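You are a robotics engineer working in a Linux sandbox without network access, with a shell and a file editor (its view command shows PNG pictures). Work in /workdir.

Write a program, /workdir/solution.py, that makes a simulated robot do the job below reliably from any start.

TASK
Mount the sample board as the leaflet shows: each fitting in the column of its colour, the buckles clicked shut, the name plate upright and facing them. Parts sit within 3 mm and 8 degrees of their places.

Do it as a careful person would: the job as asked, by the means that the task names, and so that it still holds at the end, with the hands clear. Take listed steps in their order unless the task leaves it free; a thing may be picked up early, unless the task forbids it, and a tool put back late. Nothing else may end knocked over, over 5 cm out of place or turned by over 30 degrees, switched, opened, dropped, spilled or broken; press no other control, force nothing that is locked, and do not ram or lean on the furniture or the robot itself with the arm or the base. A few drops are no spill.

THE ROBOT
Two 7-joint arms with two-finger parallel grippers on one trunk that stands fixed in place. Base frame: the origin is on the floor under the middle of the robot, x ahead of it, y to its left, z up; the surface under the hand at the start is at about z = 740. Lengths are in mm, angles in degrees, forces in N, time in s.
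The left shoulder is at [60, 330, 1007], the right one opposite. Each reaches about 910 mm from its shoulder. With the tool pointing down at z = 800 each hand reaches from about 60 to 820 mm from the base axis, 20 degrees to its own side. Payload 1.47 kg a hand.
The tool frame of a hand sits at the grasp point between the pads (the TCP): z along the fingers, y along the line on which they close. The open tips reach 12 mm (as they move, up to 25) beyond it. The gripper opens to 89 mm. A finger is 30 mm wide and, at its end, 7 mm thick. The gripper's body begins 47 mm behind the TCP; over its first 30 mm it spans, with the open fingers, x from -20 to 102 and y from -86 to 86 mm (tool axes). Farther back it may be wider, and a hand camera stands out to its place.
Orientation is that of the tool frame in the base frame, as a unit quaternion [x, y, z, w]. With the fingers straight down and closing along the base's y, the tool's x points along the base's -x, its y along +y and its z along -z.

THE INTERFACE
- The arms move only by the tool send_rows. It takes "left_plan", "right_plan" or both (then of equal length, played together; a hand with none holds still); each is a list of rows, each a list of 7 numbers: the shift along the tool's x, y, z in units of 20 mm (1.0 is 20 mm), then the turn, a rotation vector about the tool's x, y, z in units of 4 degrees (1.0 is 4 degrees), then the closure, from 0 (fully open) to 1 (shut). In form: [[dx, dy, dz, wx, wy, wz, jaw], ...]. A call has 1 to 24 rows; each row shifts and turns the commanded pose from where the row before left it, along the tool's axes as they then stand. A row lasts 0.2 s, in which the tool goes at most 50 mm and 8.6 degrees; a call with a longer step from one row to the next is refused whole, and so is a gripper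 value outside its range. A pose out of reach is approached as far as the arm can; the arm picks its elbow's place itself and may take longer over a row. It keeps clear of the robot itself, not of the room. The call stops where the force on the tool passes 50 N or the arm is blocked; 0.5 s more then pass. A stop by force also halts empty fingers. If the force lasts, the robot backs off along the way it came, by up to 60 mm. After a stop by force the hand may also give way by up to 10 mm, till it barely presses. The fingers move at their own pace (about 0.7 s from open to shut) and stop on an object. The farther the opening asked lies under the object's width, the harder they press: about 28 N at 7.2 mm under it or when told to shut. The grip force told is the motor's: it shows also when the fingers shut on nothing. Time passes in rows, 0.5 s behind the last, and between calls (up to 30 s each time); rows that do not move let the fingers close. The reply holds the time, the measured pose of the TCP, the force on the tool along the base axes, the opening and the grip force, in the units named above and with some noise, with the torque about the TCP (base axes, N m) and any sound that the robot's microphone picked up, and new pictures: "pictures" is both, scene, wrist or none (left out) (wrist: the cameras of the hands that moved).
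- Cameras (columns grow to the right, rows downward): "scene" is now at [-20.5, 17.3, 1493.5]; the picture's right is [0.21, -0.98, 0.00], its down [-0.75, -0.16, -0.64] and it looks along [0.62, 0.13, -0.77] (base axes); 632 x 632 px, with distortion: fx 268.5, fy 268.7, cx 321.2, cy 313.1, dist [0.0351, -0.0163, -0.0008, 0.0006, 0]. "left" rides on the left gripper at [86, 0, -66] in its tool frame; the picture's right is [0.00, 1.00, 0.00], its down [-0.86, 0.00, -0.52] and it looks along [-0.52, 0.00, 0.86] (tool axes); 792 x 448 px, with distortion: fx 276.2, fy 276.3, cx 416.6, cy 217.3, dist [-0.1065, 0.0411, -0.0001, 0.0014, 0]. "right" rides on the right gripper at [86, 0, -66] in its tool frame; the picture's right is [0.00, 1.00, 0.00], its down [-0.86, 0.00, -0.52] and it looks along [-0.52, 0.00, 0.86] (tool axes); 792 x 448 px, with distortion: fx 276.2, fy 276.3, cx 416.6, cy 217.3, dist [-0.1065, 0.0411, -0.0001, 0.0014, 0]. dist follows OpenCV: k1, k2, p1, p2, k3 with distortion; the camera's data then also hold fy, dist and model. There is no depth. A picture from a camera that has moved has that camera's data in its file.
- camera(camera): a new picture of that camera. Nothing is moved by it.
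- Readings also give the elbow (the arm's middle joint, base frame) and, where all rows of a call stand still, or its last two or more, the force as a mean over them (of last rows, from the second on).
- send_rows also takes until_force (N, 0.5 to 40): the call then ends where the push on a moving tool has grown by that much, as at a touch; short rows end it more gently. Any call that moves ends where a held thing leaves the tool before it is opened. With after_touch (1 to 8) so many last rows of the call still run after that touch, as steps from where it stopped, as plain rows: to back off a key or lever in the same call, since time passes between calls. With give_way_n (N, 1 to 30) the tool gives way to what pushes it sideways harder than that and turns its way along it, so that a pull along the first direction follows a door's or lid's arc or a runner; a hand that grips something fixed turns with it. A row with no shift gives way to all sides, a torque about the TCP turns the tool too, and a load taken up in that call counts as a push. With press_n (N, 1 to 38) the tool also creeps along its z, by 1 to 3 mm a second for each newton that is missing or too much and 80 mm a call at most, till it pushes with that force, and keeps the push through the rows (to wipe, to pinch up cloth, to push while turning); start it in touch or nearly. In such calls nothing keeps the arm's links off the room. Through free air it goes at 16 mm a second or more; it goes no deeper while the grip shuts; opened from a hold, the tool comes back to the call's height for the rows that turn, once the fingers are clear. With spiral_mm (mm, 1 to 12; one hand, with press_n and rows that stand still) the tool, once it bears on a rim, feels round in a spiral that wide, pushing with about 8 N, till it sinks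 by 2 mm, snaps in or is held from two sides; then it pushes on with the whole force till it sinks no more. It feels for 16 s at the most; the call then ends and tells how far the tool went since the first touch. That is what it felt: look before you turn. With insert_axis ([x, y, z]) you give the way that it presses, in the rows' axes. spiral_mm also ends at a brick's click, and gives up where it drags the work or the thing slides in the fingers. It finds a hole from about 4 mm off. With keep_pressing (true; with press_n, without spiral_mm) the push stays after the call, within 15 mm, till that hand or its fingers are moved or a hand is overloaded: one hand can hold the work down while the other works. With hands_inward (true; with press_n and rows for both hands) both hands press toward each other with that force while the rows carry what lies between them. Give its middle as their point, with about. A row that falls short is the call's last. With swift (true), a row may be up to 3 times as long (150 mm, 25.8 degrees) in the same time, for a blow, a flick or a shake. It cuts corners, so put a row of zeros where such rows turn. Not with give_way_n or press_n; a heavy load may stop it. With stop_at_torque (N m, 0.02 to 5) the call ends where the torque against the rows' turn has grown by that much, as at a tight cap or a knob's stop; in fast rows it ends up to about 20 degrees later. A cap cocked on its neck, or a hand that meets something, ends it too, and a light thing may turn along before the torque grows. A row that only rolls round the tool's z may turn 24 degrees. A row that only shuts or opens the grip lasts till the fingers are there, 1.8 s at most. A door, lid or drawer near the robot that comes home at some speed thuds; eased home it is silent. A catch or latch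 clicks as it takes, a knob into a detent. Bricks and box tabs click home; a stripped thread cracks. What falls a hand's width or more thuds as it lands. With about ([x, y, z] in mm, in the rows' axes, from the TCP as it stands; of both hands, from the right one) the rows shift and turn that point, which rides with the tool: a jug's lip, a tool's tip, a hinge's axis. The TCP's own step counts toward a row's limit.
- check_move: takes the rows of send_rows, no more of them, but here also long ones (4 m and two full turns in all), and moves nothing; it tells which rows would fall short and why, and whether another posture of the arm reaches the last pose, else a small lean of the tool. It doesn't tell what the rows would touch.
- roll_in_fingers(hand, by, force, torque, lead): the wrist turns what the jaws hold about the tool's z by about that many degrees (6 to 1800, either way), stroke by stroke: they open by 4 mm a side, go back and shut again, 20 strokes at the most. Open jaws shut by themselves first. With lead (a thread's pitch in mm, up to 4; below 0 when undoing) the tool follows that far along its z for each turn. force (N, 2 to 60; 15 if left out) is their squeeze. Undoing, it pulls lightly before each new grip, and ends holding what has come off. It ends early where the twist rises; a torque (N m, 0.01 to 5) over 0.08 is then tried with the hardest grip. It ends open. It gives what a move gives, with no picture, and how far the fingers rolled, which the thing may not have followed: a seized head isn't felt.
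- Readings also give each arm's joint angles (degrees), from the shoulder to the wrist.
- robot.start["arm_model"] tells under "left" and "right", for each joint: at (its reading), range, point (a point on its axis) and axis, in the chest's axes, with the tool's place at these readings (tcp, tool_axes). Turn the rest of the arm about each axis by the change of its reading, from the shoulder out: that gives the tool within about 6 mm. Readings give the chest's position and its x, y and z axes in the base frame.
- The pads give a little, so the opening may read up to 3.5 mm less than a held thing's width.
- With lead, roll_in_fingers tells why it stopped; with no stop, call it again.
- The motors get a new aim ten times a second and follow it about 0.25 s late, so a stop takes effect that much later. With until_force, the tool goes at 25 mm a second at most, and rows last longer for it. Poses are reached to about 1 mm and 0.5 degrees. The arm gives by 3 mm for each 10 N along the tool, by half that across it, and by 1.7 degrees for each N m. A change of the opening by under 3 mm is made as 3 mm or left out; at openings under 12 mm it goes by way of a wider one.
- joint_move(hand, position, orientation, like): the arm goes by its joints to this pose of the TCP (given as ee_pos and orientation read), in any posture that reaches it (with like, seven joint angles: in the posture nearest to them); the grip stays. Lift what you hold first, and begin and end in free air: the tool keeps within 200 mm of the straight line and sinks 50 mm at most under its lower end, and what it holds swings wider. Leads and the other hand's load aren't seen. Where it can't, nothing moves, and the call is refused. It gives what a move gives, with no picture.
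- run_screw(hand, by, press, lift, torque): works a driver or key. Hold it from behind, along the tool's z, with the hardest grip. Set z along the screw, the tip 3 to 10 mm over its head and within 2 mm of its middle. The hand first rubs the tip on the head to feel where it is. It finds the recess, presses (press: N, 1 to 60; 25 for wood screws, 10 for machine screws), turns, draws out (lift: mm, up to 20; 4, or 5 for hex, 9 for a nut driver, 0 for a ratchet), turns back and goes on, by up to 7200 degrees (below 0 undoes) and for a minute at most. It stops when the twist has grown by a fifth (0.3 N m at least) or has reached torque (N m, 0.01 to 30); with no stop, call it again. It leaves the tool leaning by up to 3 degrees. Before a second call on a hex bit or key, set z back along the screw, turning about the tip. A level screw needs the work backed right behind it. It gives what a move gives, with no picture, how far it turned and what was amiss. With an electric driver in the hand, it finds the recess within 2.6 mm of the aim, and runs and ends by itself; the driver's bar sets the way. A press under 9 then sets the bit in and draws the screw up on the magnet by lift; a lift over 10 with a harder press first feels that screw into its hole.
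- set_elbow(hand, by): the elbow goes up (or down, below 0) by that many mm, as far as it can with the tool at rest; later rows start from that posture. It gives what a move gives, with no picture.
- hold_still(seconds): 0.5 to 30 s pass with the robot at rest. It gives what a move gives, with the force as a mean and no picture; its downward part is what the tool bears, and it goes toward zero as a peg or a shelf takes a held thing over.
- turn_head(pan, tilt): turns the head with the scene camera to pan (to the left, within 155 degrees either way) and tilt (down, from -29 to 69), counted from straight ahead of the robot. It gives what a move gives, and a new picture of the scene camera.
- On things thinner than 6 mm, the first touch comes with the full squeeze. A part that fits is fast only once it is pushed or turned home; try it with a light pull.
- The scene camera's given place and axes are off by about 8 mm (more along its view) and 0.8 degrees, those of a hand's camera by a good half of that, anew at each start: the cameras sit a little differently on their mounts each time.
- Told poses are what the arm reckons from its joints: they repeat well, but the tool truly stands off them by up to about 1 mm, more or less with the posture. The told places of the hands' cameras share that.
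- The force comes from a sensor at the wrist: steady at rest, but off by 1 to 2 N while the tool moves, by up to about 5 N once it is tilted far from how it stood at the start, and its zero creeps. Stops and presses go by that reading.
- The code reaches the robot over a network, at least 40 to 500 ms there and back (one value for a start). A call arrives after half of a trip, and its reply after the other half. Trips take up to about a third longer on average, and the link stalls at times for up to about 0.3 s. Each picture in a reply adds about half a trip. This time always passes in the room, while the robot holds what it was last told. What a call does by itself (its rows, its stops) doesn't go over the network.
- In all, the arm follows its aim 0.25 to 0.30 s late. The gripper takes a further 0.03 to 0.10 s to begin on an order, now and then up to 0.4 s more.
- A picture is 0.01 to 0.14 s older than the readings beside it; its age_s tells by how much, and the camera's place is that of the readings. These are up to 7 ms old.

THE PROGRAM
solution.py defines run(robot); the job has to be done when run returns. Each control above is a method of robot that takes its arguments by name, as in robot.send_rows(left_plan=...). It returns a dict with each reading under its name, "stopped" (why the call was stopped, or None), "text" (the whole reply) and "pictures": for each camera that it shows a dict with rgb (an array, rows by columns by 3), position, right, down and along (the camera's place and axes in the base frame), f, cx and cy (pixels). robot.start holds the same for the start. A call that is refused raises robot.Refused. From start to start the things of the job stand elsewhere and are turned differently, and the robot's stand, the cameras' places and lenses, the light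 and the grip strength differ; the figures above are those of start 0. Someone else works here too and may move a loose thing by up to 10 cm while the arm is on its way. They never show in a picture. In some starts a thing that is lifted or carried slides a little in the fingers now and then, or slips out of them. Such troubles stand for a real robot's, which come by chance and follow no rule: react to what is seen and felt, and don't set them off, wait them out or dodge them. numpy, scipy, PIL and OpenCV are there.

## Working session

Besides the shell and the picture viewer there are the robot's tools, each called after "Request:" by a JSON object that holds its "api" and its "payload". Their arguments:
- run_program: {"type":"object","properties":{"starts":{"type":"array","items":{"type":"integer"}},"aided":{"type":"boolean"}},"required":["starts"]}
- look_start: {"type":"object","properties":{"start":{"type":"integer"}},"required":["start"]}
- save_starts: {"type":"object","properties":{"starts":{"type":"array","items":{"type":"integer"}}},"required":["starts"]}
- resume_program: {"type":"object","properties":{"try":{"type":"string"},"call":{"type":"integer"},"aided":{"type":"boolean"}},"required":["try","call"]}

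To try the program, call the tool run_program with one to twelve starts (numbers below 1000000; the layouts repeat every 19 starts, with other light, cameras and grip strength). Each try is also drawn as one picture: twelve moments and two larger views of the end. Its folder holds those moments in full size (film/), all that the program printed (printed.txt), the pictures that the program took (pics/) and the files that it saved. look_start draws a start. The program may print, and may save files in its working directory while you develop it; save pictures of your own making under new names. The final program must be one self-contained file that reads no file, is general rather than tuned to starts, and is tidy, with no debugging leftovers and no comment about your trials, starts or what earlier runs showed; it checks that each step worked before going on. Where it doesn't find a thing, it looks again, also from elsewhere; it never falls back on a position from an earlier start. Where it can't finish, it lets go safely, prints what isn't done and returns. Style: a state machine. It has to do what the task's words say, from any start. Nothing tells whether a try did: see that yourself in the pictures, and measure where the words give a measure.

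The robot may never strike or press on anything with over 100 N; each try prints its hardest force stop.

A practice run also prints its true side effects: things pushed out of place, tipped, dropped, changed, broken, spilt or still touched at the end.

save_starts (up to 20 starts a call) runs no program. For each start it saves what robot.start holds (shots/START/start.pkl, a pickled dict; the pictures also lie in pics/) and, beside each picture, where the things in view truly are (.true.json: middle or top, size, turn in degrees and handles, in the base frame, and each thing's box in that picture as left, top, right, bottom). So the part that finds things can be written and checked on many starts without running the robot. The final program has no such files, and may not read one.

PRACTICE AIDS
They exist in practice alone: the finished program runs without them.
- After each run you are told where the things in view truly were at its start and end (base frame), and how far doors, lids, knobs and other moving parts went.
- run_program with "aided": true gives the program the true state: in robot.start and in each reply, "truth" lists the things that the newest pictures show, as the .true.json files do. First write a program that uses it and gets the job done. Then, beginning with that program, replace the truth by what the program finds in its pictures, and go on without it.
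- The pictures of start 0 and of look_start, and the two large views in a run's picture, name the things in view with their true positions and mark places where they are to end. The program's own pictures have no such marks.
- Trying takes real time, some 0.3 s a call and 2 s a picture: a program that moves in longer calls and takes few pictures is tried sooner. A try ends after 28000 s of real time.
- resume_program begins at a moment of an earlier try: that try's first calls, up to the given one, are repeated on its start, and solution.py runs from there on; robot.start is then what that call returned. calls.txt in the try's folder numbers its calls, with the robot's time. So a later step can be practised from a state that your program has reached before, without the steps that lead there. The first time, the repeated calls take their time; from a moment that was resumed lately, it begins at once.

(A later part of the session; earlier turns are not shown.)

View /workdir/v/m0.png

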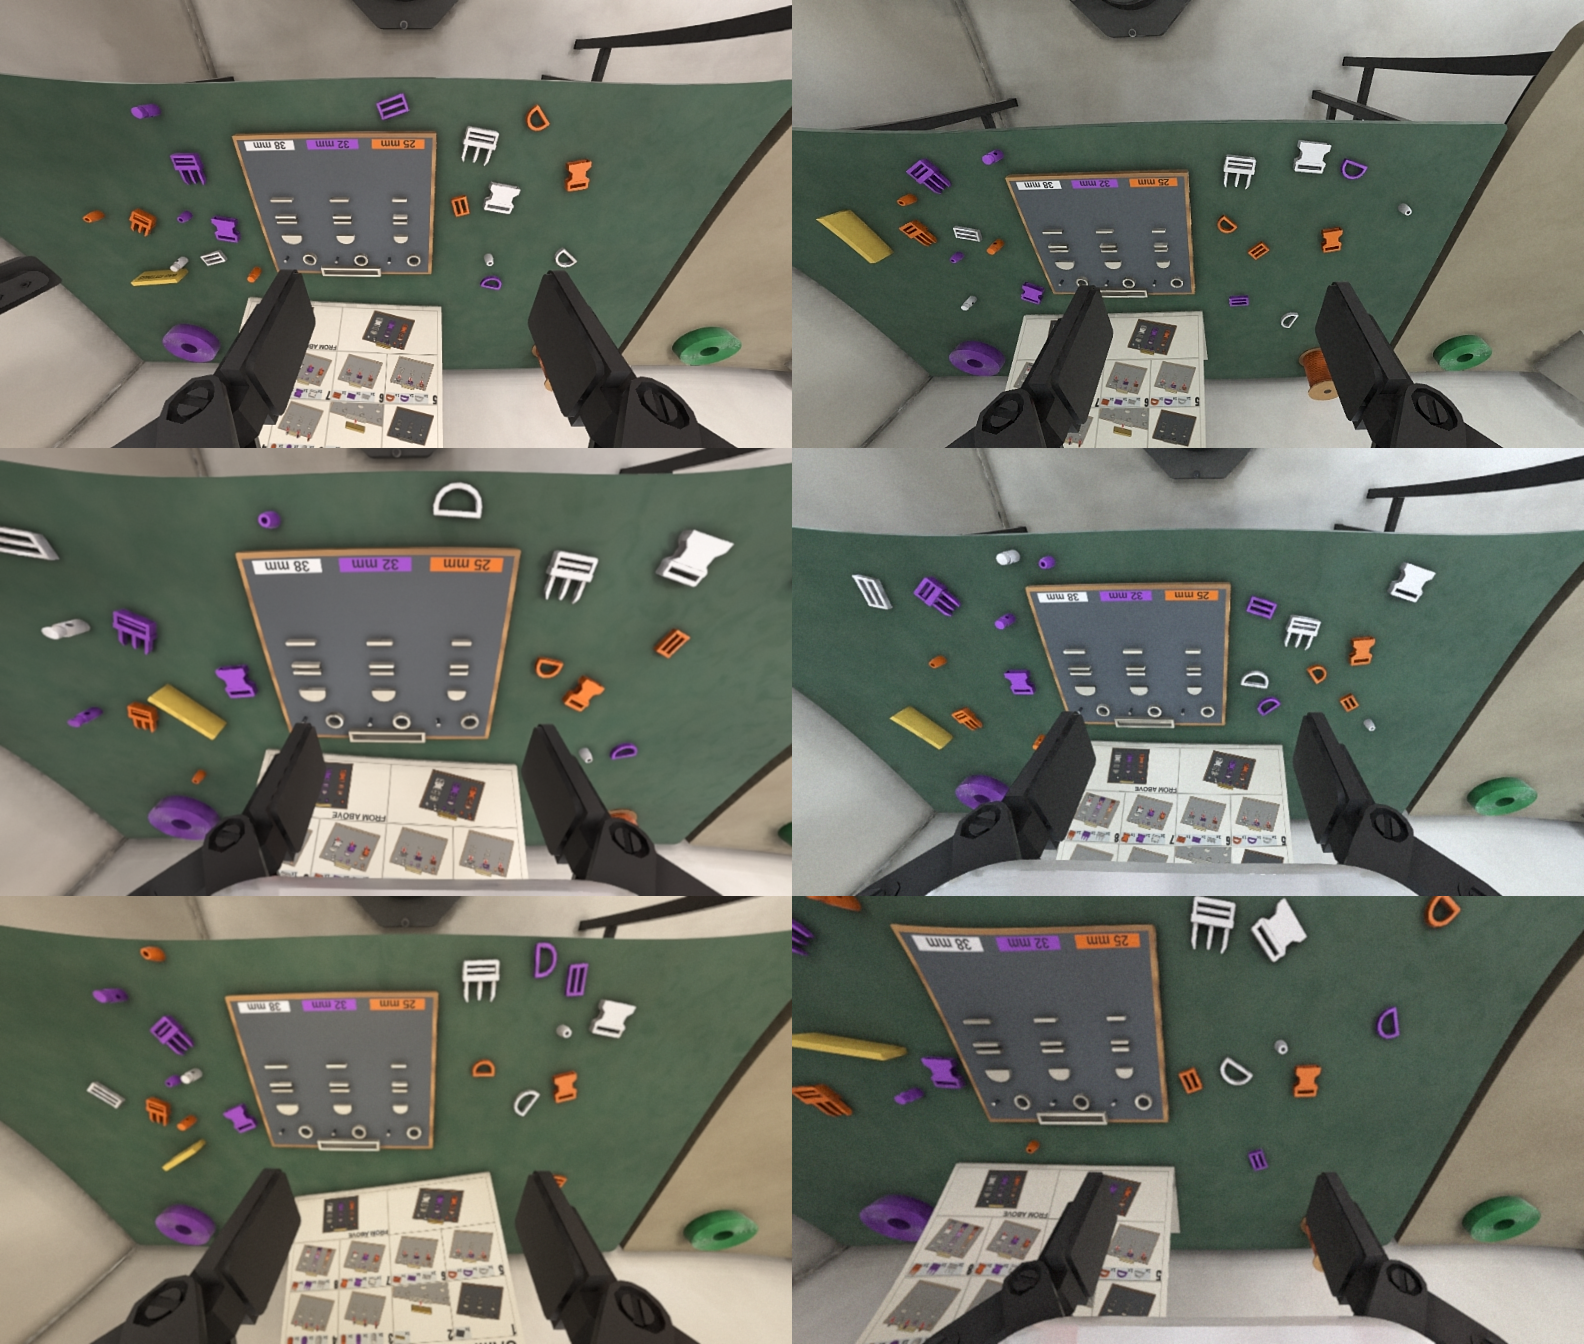

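View /workdir/v/m1.png

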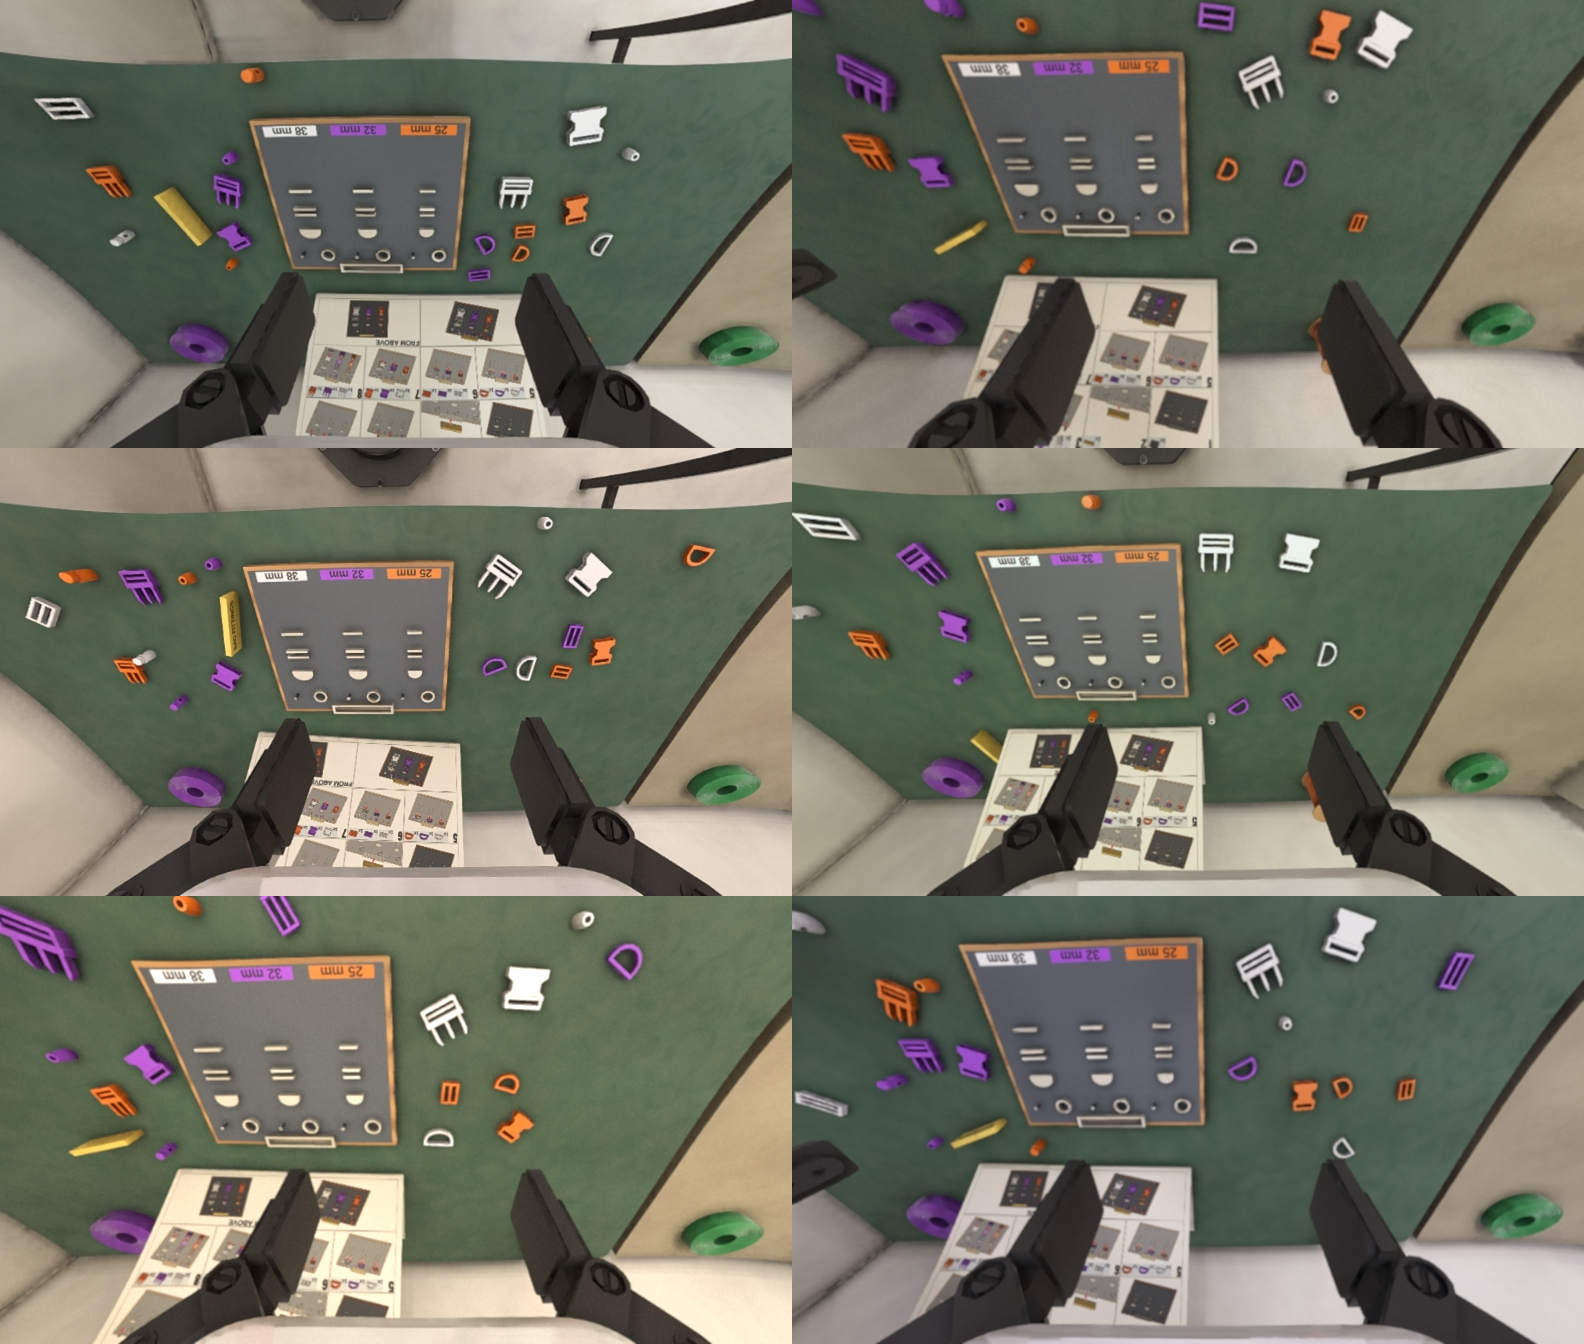

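View /workdir/v/m2.png

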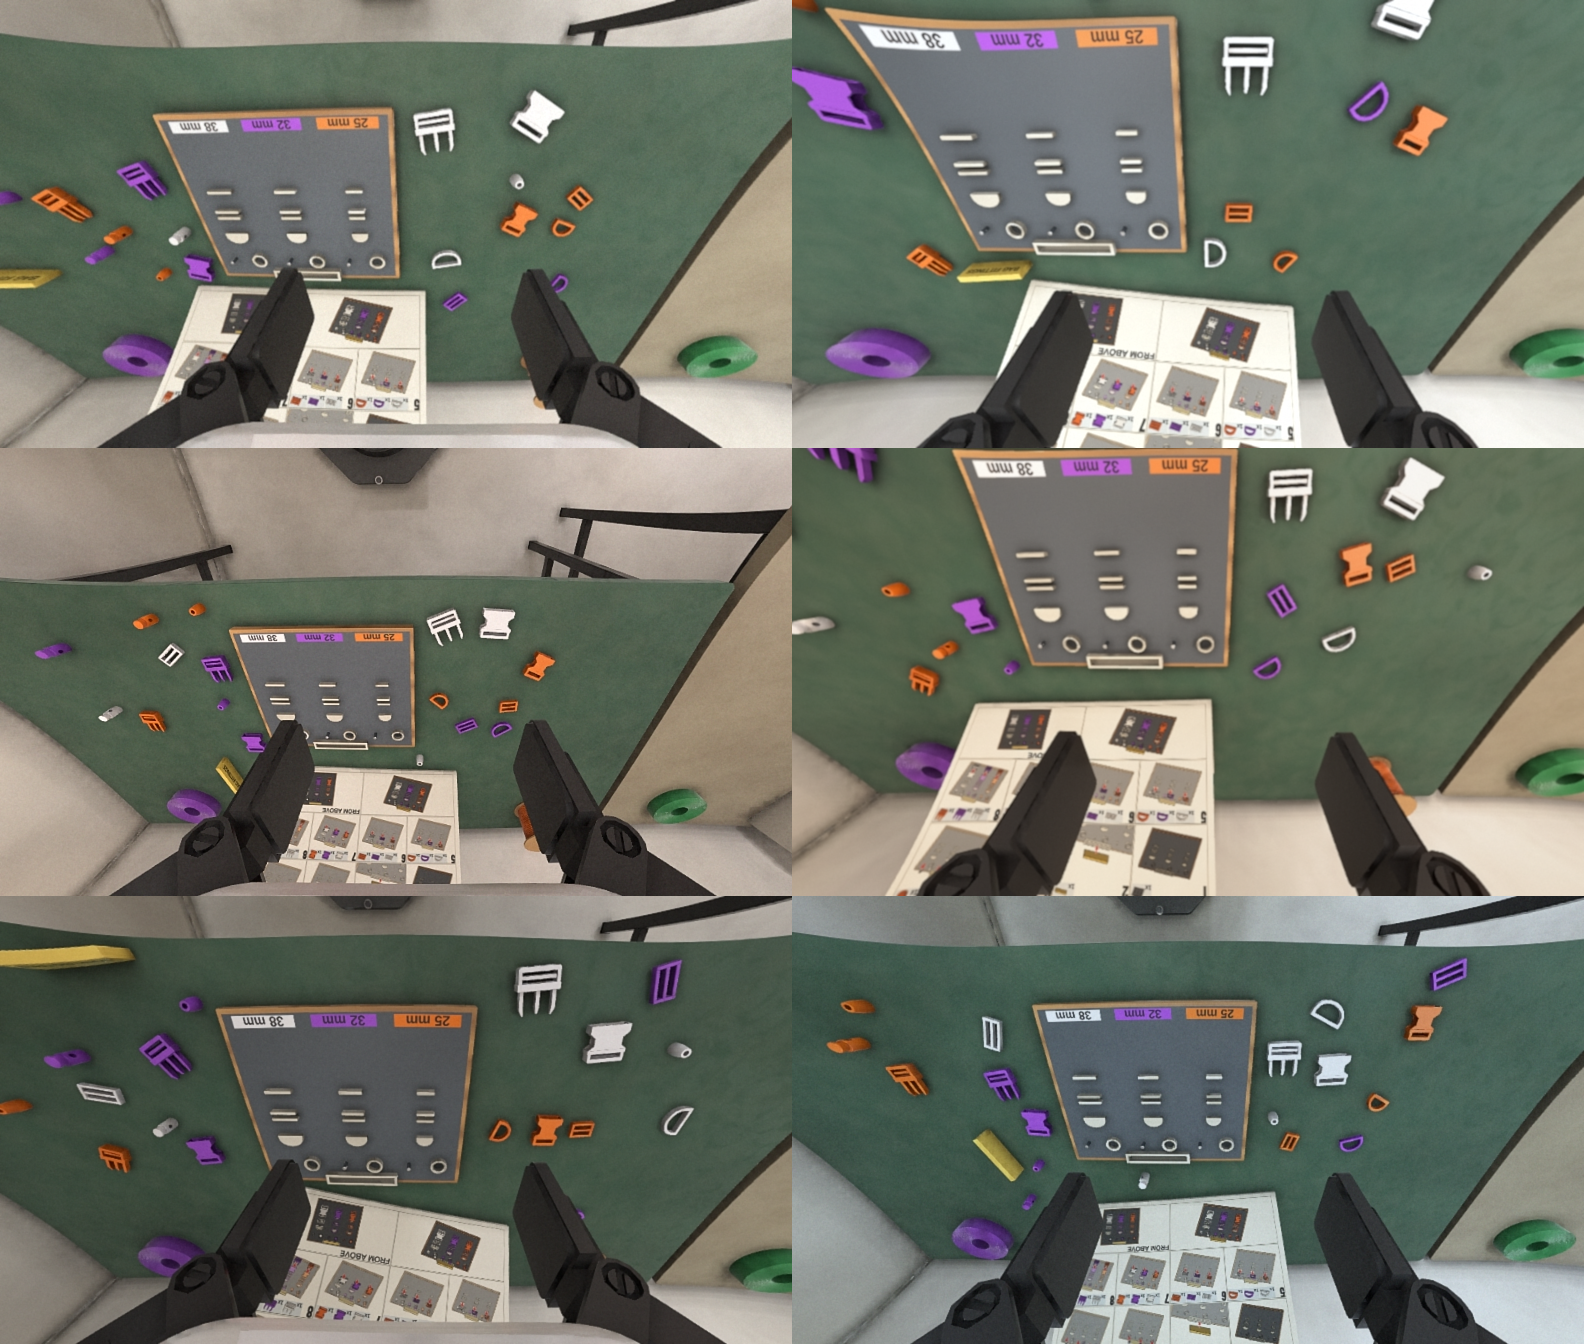

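```bash
cd /workdir; python3 -c "
import json,pickle,numpy as np
from collections import defaultdict
D=defaultdict(dict)
for s in range(19):
    for c in ['left','right','scene']:
        for t in json.load(open(f'shots/{s}/pics/000_{c}.true.json'))['things']:
            D[t['name']][s]=t
for n,d in D.items():
    P=np.array([t['centre'] for t in d.values()])
    print(n,len(d),P.min(0),P.max(0),set(tuple(t['size']) for t in d.values()),set(t['tilt'] for t in d.values()),[int(t['yaw']) for t in d.values()])
for s in range(19):
    d=pickle.load(open(f'shots/{s}/start.pkl','rb'))
    print(s,d['left_ee_pos'],d['right_ee_pos'],d['chest position'],d['head pan, tilt'],[(c,p['rgb'].shape[:2],p['f'],p['cx'],p['cy'],p['model']) for c,p in d['pictures'].items() if c!='scene'], np.round(d['pictures']['left']['position']-d['left_ee_pos']))
"
```

```text
orange buckle housing 19 [284. 249. 746.] [613. 487. 746.] {(35.0, 12.0, 46.0)} {90} [-107, -79, -80, -117, -82, -74, -87, -76, -100, -81, -134, -127, -85, -116, -110, -114, -72, -91, -89]
orange strap slider 19 [424. 115. 744.] [713. 547. 744.] {(33.0, 24.0, 8.0)} {0} [161, 17, -48, 155, -142, -107, 22, -84, 176, 80, -53, -3, -168, 52, -90, -85, -63, 94, -15]
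orange strap ring 19 [268. 147. 744.] [719. 600. 744.] {(34.0, 26.0, 8.0)} {0} [-119, -139, -134, -101, 37, 91, -122, -15, -21, -101, 49, 73, 31, -110, 148, 47, 115, -18, -117]
orange barrel lock 19 [ 288. -487.  755.] [726.  56. 755.] {(16.0, 16.0, 30.0)} {0} [-119, -39, -104, -22, -117, 63, -169, 34, 8, -84, -125, 159, -25, 175, -103, -165, 47, 31, 78]
orange cord end 19 [ 275. -542.  749.] [788.  55. 749.] {(16.0, 15.0, 19.0)} {0} [-10, 11, 104, -52, -137, -136, 55, 139, 156, -28, -102, 160, -96, -129, 26, -85, 64, -18, -49]
purple buckle housing 19 [ 427. -305.  746.] [729. -74. 746.] {(42.0, 12.0, 46.0)} {90} [-106, -100, -117, -84, -90, -68, -94, -65, -87, -129, -113, -63, -110, -104, -101, -90, -79, -82, -94]
purple strap slider 19 [268.   9. 744.] [788. 551. 744.] {(40.0, 24.0, 8.0)} {0} [31, 109, 94, 88, -107, -174, -158, -81, 84, -3, 37, -154, 173, 138, -173, 118, -144, 18, -64]
purple strap ring 19 [313. 148. 744.] [767. 579. 744.] {(41.0, 28.0, 8.0)} {0} [32, 74, -109, 103, 134, 8, -155, 30, -13, 116, -48, 58, -60, -21, -44, 127, -53, 117, -73]
purple barrel lock 19 [ 259. -495.  755.] [786.   3. 755.] {(16.0, 16.0, 30.0)} {0} [-158, 106, -138, -127, -128, -9, 97, 32, 98, -127, -86, -162, -24, 126, -122, 170, 146, 33, -1]
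purple cord end 19 [ 255. -494.  749.] [692.  18. 749.] {(16.0, 15.0, 19.0)} {0} [176, 137, -16, -165, -95, -8, -52, -156, 131, 177, -8, 70, 65, -115, -12, -163, -103, 52, 162]
white buckle housing 19 [286. 179. 746.] [528. 463. 746.] {(48.0, 12.0, 46.0)} {90} [-81, -100, -96, -106, -105, -99, -140, -79, -111, -124, -99, -92, -104, -119, -104, -93, -111, -83, -86]
white strap slider 19 [ 302. -545.  744.] [ 646. -159.  744.] {(46.0, 24.0, 8.0)} {0} [-152, -74, 78, 83, -13, -142, 107, -85, 108, -45, -91, 168, -126, -74, -7, -54, -33, 79, -20]
white strap ring 19 [360. 104. 744.] [820. 551. 744.] {(47.0, 29.0, 8.0)} {0} [-149, -131, 162, 87, 80, 155, -124, 172, 89, 176, -3, 88, -139, 100, 1, -160, -64, 177, 65]
white barrel lock 19 [ 276. -497.  755.] [762.  37. 755.] {(16.0, 16.0, 30.0)} {0} [156, 96, -9, 45, -65, -123, -25, -149, -15, -89, 143, 89, -56, -9, -161, -113, 13, 11, 116]
white cord end 19 [305. 130. 749.] [769. 598. 749.] {(16.0, 15.0, 19.0)} {0} [-1, -74, 11, -79, -173, 32, 92, -98, -147, 114, 100, 33, 132, 1, 95, -127, 54, 101, 22]
name plate 19 [ 332. -593.  756.] [832. -68. 756.] {(100.0, 10.0, 32.0)} {0} [167, -84, 5, 42, 28, 120, 80, 19, -64, 165, 22, 103, -70, -93, -85, -174, -1, 99, 20]
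0 [415.4, 203.6, 1089.5] [382.7, -82.5, 1080.7] [0.0, 0.0, 1007.0] [12.0, 50.4] [('right', (448, 792), 276.2, 416.6, 217.3, 'radial'), ('left', (448, 792), 276.2, 416.6, 217.3, 'radial')] [-87.   0.  67.]
1 [388.3, 44.9, 1082.0] [462.0, -325.7, 987.8] [0.1, 0.0, 1006.9] [-6.7, 53.4] [('right', (448, 792), 276.2, 416.6, 217.3, 'radial'), ('left', (448, 792), 276.2, 416.6, 217.3, 'radial')] [-87.  -0.  67.]
2 [387.1, 253.8, 1089.1] [437.3, -152.5, 1062.2] [0.0, -0.0, 1007.0] [5.6, 50.3] [('right', (448, 792), 276.2, 416.6, 217.3, 'radial'), ('left', (448, 792), 276.2, 416.6, 217.3, 'radial')] [-86.  -0.  67.]
3 [457.8, 68.8, 981.2] [425.0, -243.9, 1027.7] [0.0, -0.0, 1007.1] [1.8, 46.1] [('right', (448, 792), 276.2, 416.6, 217.3, 'radial'), ('left', (448, 792), 276.2, 416.6, 217.3, 'radial')] [-86.  -0.  67.]
4 [390.1, 33.8, 1069.5] [389.9, -364.7, 1068.5] [-0.0, -0.1, 1007.0] [-5.2, 53.5] [('right', (448, 792), 276.2, 416.6, 217.3, 'radial'), ('left', (448, 792), 276.2, 416.6, 217.3, 'radial')] [-86.  -0.  67.]
5 [389.6, 40.9, 1089.5] [437.8, -345.0, 1017.6] [-0.2, 0.0, 1007.2] [-8.2, 54.4] [('right', (448, 792), 276.2, 416.6, 217.3, 'radial'), ('left', (448, 792), 276.2, 416.6, 217.3, 'radial')] [-86.  -0.  67.]
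6 [430.1, 334.5, 1046.2] [457.8, -65.8, 995.6] [-0.0, 0.0, 1007.1] [17.3, 57.5] [('right', (448, 792), 276.2, 416.6, 217.3, 'radial'), ('left', (448, 792), 276.2, 416.6, 217.3, 'radial')] [-86.  -0.  67.]
7 [418.0, 197.9, 1060.1] [379.1, -97.8, 1084.3] [0.1, -0.3, 1007.1] [5.6, 51.4] [('right', (448, 792), 276.2, 416.6, 217.3, 'radial'), ('left', (448, 792), 276.2, 416.6, 217.3, 'radial')] [-86.  -0.  67.]
8 [389.8, 249.6, 1073.5] [450.6, -104.9, 981.6] [0.1, -0.1, 1007.0] [6.7, 53.7] [('right', (448, 792), 276.2, 416.6, 217.3, 'radial'), ('left', (448, 792), 276.2, 416.6, 217.3, 'radial')] [-86.  -0.  66.]
9 [374.3, 116.3, 1075.6] [423.3, -188.5, 1071.2] [0.0, 0.0, 1006.8] [3.7, 58.2] [('right', (448, 792), 276.2, 416.6, 217.3, 'radial'), ('left', (448, 792), 276.2, 416.6, 217.3, 'radial')] [-86.  -0.  67.]
10 [449.5, 208.8, 1088.8] [367.5, -135.2, 1083.0] [-0.1, -0.2, 1007.1] [-1.2, 53.9] [('right', (448, 792), 276.2, 416.6, 217.3, 'radial'), ('left', (448, 792), 276.2, 416.6, 217.3, 'radial')] [-86.   0.  67.]
11 [441.5, 300.6, 1027.8] [389.7, -43.4, 1084.9] [0.1, -0.0, 1007.0] [15.4, 64.9] [('right', (448, 792), 276.2, 416.6, 217.3, 'radial'), ('left', (448, 792), 276.2, 416.6, 217.3, 'radial')] [-87.   0.  67.]
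12 [403.6, 226.5, 1064.0] [450.6, -104.7, 988.0] [0.0, 0.0, 1007.1] [7.1, 50.8] [('right', (448, 792), 276.2, 416.6, 217.3, 'radial'), ('left', (448, 792), 276.2, 416.6, 217.3, 'radial')] [-87.   0.  67.]
13 [488.3, 96.0, 1021.6] [432.7, -375.0, 1084.8] [0.1, 0.0, 1006.9] [-7.9, 53.3] [('right', (448, 792), 276.2, 416.6, 217.3, 'radial'), ('left', (448, 792), 276.2, 416.6, 217.3, 'radial')] [-87.   1.  67.]
14 [473.6, 246.7, 992.2] [442.6, -134.8, 1054.5] [-0.1, 0.1, 1007.1] [3.8, 53.4] [('right', (448, 792), 276.2, 416.6, 217.3, 'radial'), ('left', (448, 792), 276.2, 416.6, 217.3, 'radial')] [-86.  -0.  67.]
15 [371.3, 123.4, 1078.6] [470.6, -331.6, 1001.7] [0.0, 0.1, 1007.2] [-7.7, 55.0] [('right', (448, 792), 276.2, 416.6, 217.3, 'radial'), ('left', (448, 792), 276.2, 416.6, 217.3, 'radial')] [-87.   0.  67.]
16 [441.0, 140.3, 1045.6] [408.1, -217.8, 1087.5] [0.1, -0.1, 1007.0] [-1.0, 58.2] [('right', (448, 792), 276.2, 416.6, 217.3, 'radial'), ('left', (448, 792), 276.2, 416.6, 217.3, 'radial')] [-86.   0.  67.]
17 [436.9, 152.8, 1002.4] [431.9, -167.4, 1049.0] [0.3, 0.1, 1007.1] [5.6, 54.1] [('right', (448, 792), 276.2, 416.6, 217.3, 'radial'), ('left', (448, 792), 276.2, 416.6, 217.3, 'radial')] [-86.  -0.  67.]
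18 [435.7, 156.9, 1066.6] [419.5, -194.6, 1069.0] [0.1, -0.1, 1007.0] [7.3, 53.8] [('right', (448, 792), 276.2, 416.6, 217.3, 'radial'), ('left', (448, 792), 276.2, 416.6, 217.3, 'radial')] [-87.  -0.  67.]
```

```bash
cd /workdir; cat > /tmp/a.py <<'E'
import pickle,numpy as np,cv2
d=pickle.load(open('shots/0/start.pkl','rb'))
def ray(p,u,v):
    K=np.array([[p['f'],0,p['cx']],[0,p['fy'],p['cy']],[0,0,1]])
    x=cv2.undistortPointsIter(np.array([[[u,v]]],float),K,np.array(p['dist']),None,None,(3,50,1e-9))[0,0]
    return p['right']*x[0]+p['down']*x[1]+p['along']
def hit(p,u,v,z):
    r=ray(p,u,v); return p['position']+r*(z-p['position'][2])/r[2]
L=d['pictures']['left'];S=d['pictures']['scene']
for uv in [(316,300),(493,321),(238,154),(428,151),(425,282),(279,281)]: print(uv,hit(L,*uv,740).round(),hit(L,*uv,750).round())
for uv in [(297,183),(402,201),(380,290)]: print(uv,ray(S,*uv),[hit(S,*uv,z).round() for z in (740,900,950,1000)])
E
python3 /tmp/a.py; python3 -c "
from PIL import Image
im=Image.open('shots/15/pics/000_scene.png').crop((150,120,480,400)); im.resize((im.width*4,im.height*4),Image.LANCZOS).save('v/a.png')"
```

```text
(316, 300) [793. -19. 740.] [782. -13. 750.]
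(493, 321) [863. 382. 740.] [850. 378. 750.]
(238, 154) [460. -84. 740.] [457. -77. 750.]
(428, 151) [460. 222. 740.] [457. 221. 750.]
(425, 282) [735. 221. 740.] [725. 221. 750.]
(279, 281) [737. -88. 740.] [727. -81. 750.]
(297, 183) [ 0.96677591  0.2965246  -0.46463168] [array([1547.,  498.,  740.]), array([1214.,  396.,  900.]), array([1110.,  364.,  950.]), array([1006.,  332., 1000.])]
(402, 201) [ 0.99677393 -0.09337642 -0.50723374] [array([1460., -121.,  740.]), array([1146.,  -92.,  900.]), array([1048.,  -83.,  950.]), array([ 949.,  -74., 1000.])]
(380, 290) [ 0.73334077 -0.06782237 -0.71596446] [array([751., -54., 740.]), array([587., -39., 900.]), array([536., -34., 950.]), array([ 485.,  -29., 1000.])]
```

View /workdir/v/a.png

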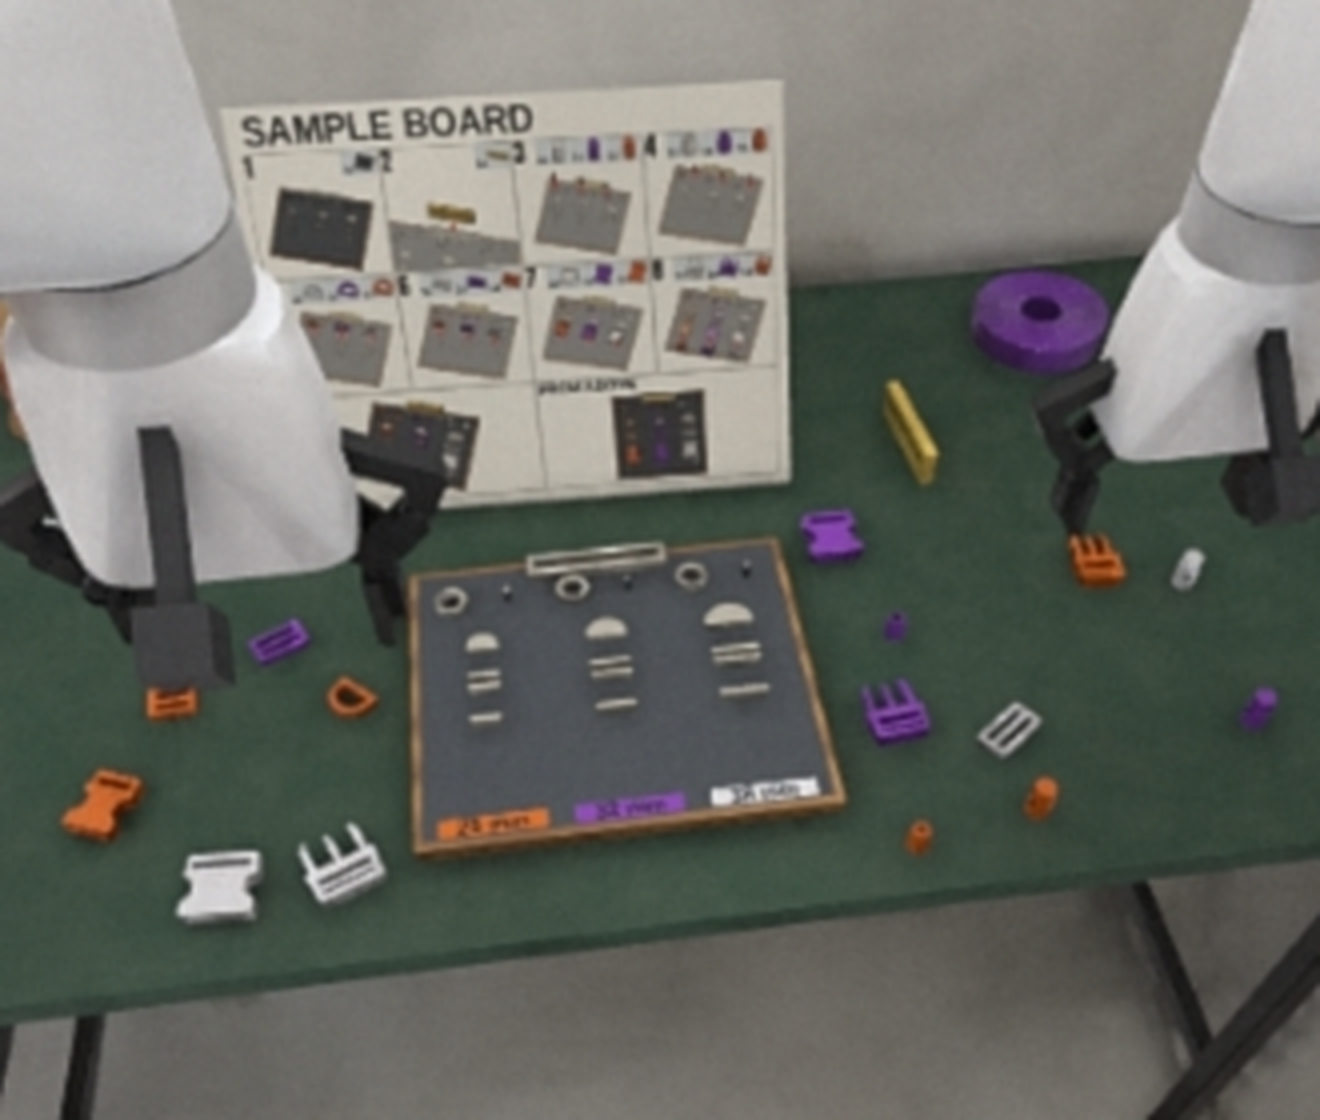

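```bash
cd /workdir; mkdir -p dev; cat > dev/base.py <<'E'
import numpy as np, cv2, pickle, json
from scipy.spatial.transform import Rotation as Rot

DOWN = np.diag([-1.0, 1.0, -1.0])
def rz(d): return Rot.from_euler('z', d, degrees=True).as_matrix()
def ry(d): return Rot.from_euler('y', d, degrees=True).as_matrix()
def rx(d): return Rot.from_euler('x', d, degrees=True).as_matrix()
class X:
    def __init__(s, robot):
        s.r = robot; s.last = robot.start; s.jaw = {'left':0.0,'right':0.0}; s.log=[]
    def pose(s, h):
        return np.array(s.last[h+'_ee_pos'], float), Rot.from_quat(s.last[h+'_orientation']).as_matrix()
    def rows(s, h, p, R, jaw, step=40, turn=8):
        p0, R0 = s.pose(h)
        rv = Rot.from_matrix(R0.T @ R).as_rotvec(degrees=True)
        n = int(max(1, np.ceil(np.linalg.norm(p-p0)/step), np.ceil(np.linalg.norm(rv)/turn)))
        out=[]; Rc=R0
        for i in range(n):
            out.append(list(Rc.T@(p-p0)/n/20)+list(rv/n/4)+[jaw])
            Rc = Rc@Rot.from_rotvec(rv/n, degrees=True).as_matrix()
        return [[float(a) for a in r] for r in out]
    def move(s, h, p, R, jaw=None, step=40, quiet=False, **kw):
        if jaw is not None: s.jaw[h]=jaw
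        p=np.array(p,float)
        rows = s.rows(h,p,R,s.jaw[h],step)
        while rows:
            k = kw if len(rows)<=24 else {a:b for a,b in kw.items() if a!='pictures'}
            s.last = s.r.send_rows(**{h+'_plan':rows[:24]}, **k); rows=rows[24:]
            if s.last['stopped']: break
        q,Q = s.pose(h)
        if not quiet: print(h,'t',s.last['time_s'],'goal',p.round(1),'err',(q-p).round(1),np.round(Rot.from_matrix(Q@R.T).as_rotvec(degrees=True),1),'stop',s.last['stopped'],'F',s.last[h+'_contact_force'],'w',s.last[h+'_width'],'J',s.last[h+'_joint angles'])
        return s.last
    def snap(s, h, tag=''):
        r = s.r.camera(camera=h)
        s.log.append((tag,h,r['pictures'][h],{k:v for k,v in s.last.items() if k not in('pictures',)}, r.get('truth')))
        return r
    def save(s):
        pickle.dump(s.log, open('log.pkl','wb'))
CAM_P = np.array([86.,0,-66]); CAM_A=np.array([-0.5157,0,0.8568])
E
cat dev/base.py > solution.py; cat >> solution.py <<'E'
def run(robot):
    x = X(robot)
    print(robot.start.get('truth'))
    x.move('right',[380,-330,1080],DOWN)
    a=np.array([793.,-19,740]); b=np.array([863.,382,740])
    u=(b-a)/np.linalg.norm(b-a); n=np.array([u[1],-u[0],0]); up=0.5*n+np.array([0,0,0.866]); N=-0.866*n+np.array([0,0,0.5])
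    R=rz(-9.9)@ry(-29)@DOWN
    for hgt in (270,180,110):
        for t in ((330,200,70) if hgt!=180 else (70,200,330)):
            c=a+u*t+up*hgt+N*170
            x.move('left',c-R@CAM_P,R)
            r=x.snap('left','leaf')
    print(r['text'], r.keys())
    x.move('left',[600,100,900],DOWN); x.snap('left')
    for y in (170,70,-30):
        x.move('left',[720,y,800],DOWN); x.snap('left')
        x.move('left',[650,y,800],DOWN); x.snap('left')
    for p in ([520,260,800],[570,350,800],[520,431,800],[470,332,800],[510,551,800],[640,271,800]):
        x.move('left',p,DOWN); x.snap('left')
    x.move('left',[450,400,1000],DOWN)
    for p in ([490,-190,830],[550,-223,810],[590,-300,800],[620,-135,800],[690,-280,800],[740,-223,820]):
        x.move('right',p,DOWN); x.snap('right')
    print(x.last['text'])
    x.save()
E
```

```text
(no output)
```

Request:
{"api": "run_program", "payload": {"starts": [0], "aided": true}}

```text
start 0: the program ran to its end; ended at 60 s after 58 calls; force stops 0; side effects: none; picture: runs/002_start0/film.png
truly, at the start (base frame, mm): orange buckle housing middle [477.0, 431.0, 746.0], turned -107.0 degrees; orange strap slider middle [426.0, 332.0, 744.0], turned 161.0 degrees; orange strap ring middle [668.0, 524.0, 744.0], turned -119.0 degrees; orange barrel lock middle [507.0, -223.0, 755.0], turned -119.0 degrees; orange cord end middle [534.0, -317.0, 749.0], turned -10.0 degrees; purple buckle housing middle [579.0, -135.0, 746.0], turned -106.0 degrees; purple strap slider middle [737.0, 325.0, 744.0], turned 31.0 degrees; purple strap ring middle [595.0, 542.0, 744.0], turned 32.0 degrees; purple barrel lock middle [416.0, 3.0, 755.0], turned -158.0 degrees; purple cord end middle [553.0, -282.0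, 749.0], turned 176.0 degrees; white buckle housing middle [528.0, 351.0, 746.0], turned -81.0 degrees; white strap slider middle [597.0, -217.0, 744.0], turned -152.0 degrees; white strap ring middle [463.0, 551.0, 744.0], turned -149.0 degrees; white barrel lock middle [762.0, -338.0, 755.0], turned 156.0 degrees; white cord end middle [596.0, 271.0, 749.0], turned -1.0 degrees; name plate middle [736.0, -223.0, 756.0], turned 167.0 degrees
truly, at the end (base frame, mm): orange buckle housing middle [477.0, 431.0, 746.0], turned -107.0 degrees; orange strap slider middle [426.0, 332.0, 744.0], turned 161.0 degrees; orange strap ring middle [668.0, 524.0, 744.0], turned -119.0 degrees; orange barrel lock middle [507.0, -223.0, 755.0], turned -119.0 degrees; orange cord end middle [534.0, -317.0, 749.0], turned -10.0 degrees; purple buckle housing middle [579.0, -135.0, 746.0], turned -106.0 degrees; purple strap slider middle [737.0, 325.0, 744.0], turned 31.0 degrees; purple strap ring middle [595.0, 542.0, 744.0], turned 32.0 degrees; purple barrel lock middle [416.0, 3.0, 755.0], turned -158.0 degrees; purple cord end middle [553.0, -282.0, 749.0], turned 176.0 degrees; white buckle housing middle [528.0, 351.0, 746.0], turned -81.0 degrees; white strap slider middle [597.0, -217.0, 744.0], turned -152.0 degrees; white strap ring middle [463.0, 551.0, 744.0], turned -149.0 degrees; white barrel lock middle [762.0, -338.0, 755.0], turned 156.0 degrees; white cord end middle [596.0, 271.0, 749.0], turned -1.0 degrees; name plate middle [736.0, -223.0, 756.0], turned 167.0 degrees
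.3 -0.3  0. ] [ 0.2 -0.5 -0.1] stop None F [-0.2, -0.5, 0.3] w 88.8 J [-70.4, 29.5, 59.4, 126.3, -37.8, 43.9, -165.6]
left t 40.8 goal [470. 332. 800.] err [-0.3 -0.1  0.6] [-0.5  0.1  0. ] stop None F [0.2, -0.3, 0.1] w 88.8 J [-72.9, 20.1, 70.9, 139.5, -31.1, 38.1, -157.6]
left t 43.0 goal [510. 551. 800.] err [1.  0.5 0.2] [-0.2  0.2 -0.2] stop None F [0.1, -0.2, 0.1] w 88.8 J [-82.7, 38.8, 61.3, 117.6, -44.7, 51.3, -176.1]
left t 45.6 goal [640. 271. 800.] err [ 1.3  1.4 -1.7] [ 0.6 -0.1  0. ] stop None F [0.4, -0.2, 0.1] w 88.8 J [-37.3, 49.4, 54.7, 96.8, -46.8, 59.4, -146.2]
left t 48.2 goal [ 450.  400. 1000.] err [-1.4 -1.9  0.1] [-0.1 -0.3  0.5] stop None F [0.1, -0.6, 0.3] w 88.8 J [-116.0, 38.0, 120.5, 125.9, -32.9, 77.5, -161.2]
right t 50.5 goal [ 490. -190.  830.] err [ 0.2 -1.  -0.6] [-0.1  0.2 -0.1] stop None F [0.2, -0.1, 0.5] w 88.8 J [43.2, 9.8, -25.4, 130.9, 6.4, 40.7, -166.7]
right t 51.9 goal [ 550. -223.  810.] err [1.2 1.5 1.2] [ 0.  -0.2  0.1] stop None F [0.2, 1.0, 0.0] w 88.8 J [32.1, 20.1, -20.3, 120.3, 10.5, 41.0, -175.1]
right t 54.3 goal [ 590. -300.  800.] err [-1.1 -0.6 -0.3] [ 0.1 -0.3  0. ] stop None F [-0.4, -0.2, 0.0] w 88.8 J [-0.3, 24.3, 3.7, 114.4, -2.2, 41.0, -175.3]
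right t 56.3 goal [ 620. -135.  800.] err [ 0.1 -0.5 -0.9] [-0.1  0.3 -0.1] stop None F [0.2, -0.8, -0.5] w 88.8 J [12.8, 35.3, 7.5, 96.7, -5.7, 48.6, -157.2]
right t 58.5 goal [ 690. -280.  800.] err [-0.3  0.1  0.2] [0.1 0.2 0. ] stop None F [-0.6, -0.4, 0.2] w 88.8 J [0.9, 42.3, 4.8, 84.4, -3.9, 53.8, -173.2]
right t 59.8 goal [ 740. -223.  820.] err [-0.3  1.3 -0.1] [-0.2 -0.2  0.1] stop None F [-0.1, -0.2, -0.3] w 88.8 J [6.1, 53.9, 5.4, 60.6, -5.0, 65.4, -168.7]
time_s: 59.8
left_ee_pos: [448.6, 398.6, 1000.1]
left_orientation: [-0.004, 1.0, 0.0, 0.001]
left_contact_force: [0.1, -0.2, 0.0]
left_moment: [0.03, 0.02, 0.01]
left_width: 88.8
left_grip_force: 0.0
left_joint angles: [-115.7, 37.9, 120.3, 125.7, -32.9, 77.8, -161.2]
left_elbow: [32.1, 493.0, 1254.0]
right_ee_pos: [739.7, -221.7, 819.9]
right_orientation: [-0.001, 1.0, -0.002, 0.002]
right_contact_force: [-0.1, -0.2, -0.3]
right_moment: [0.02, -0.04, 0.0]
right_width: 88.8
right_grip_force: 0.1
right_joint angles: [6.1, 53.9, 5.4, 60.6, -5.0, 65.4, -168.7]
right_elbow: [324.9, -297.0, 1137.0]
right joints allow a turn about the tool's z of: [360.0, -10.0]
chest position: [0.1, 0.0, 1007.0]
chest axes: [[1.0, 0.0, -0.0001], [0.0, 1.0, 0.0], [0.0001, 0.0, 1.0]]
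head pan, tilt: [12.0, 50.4]
```

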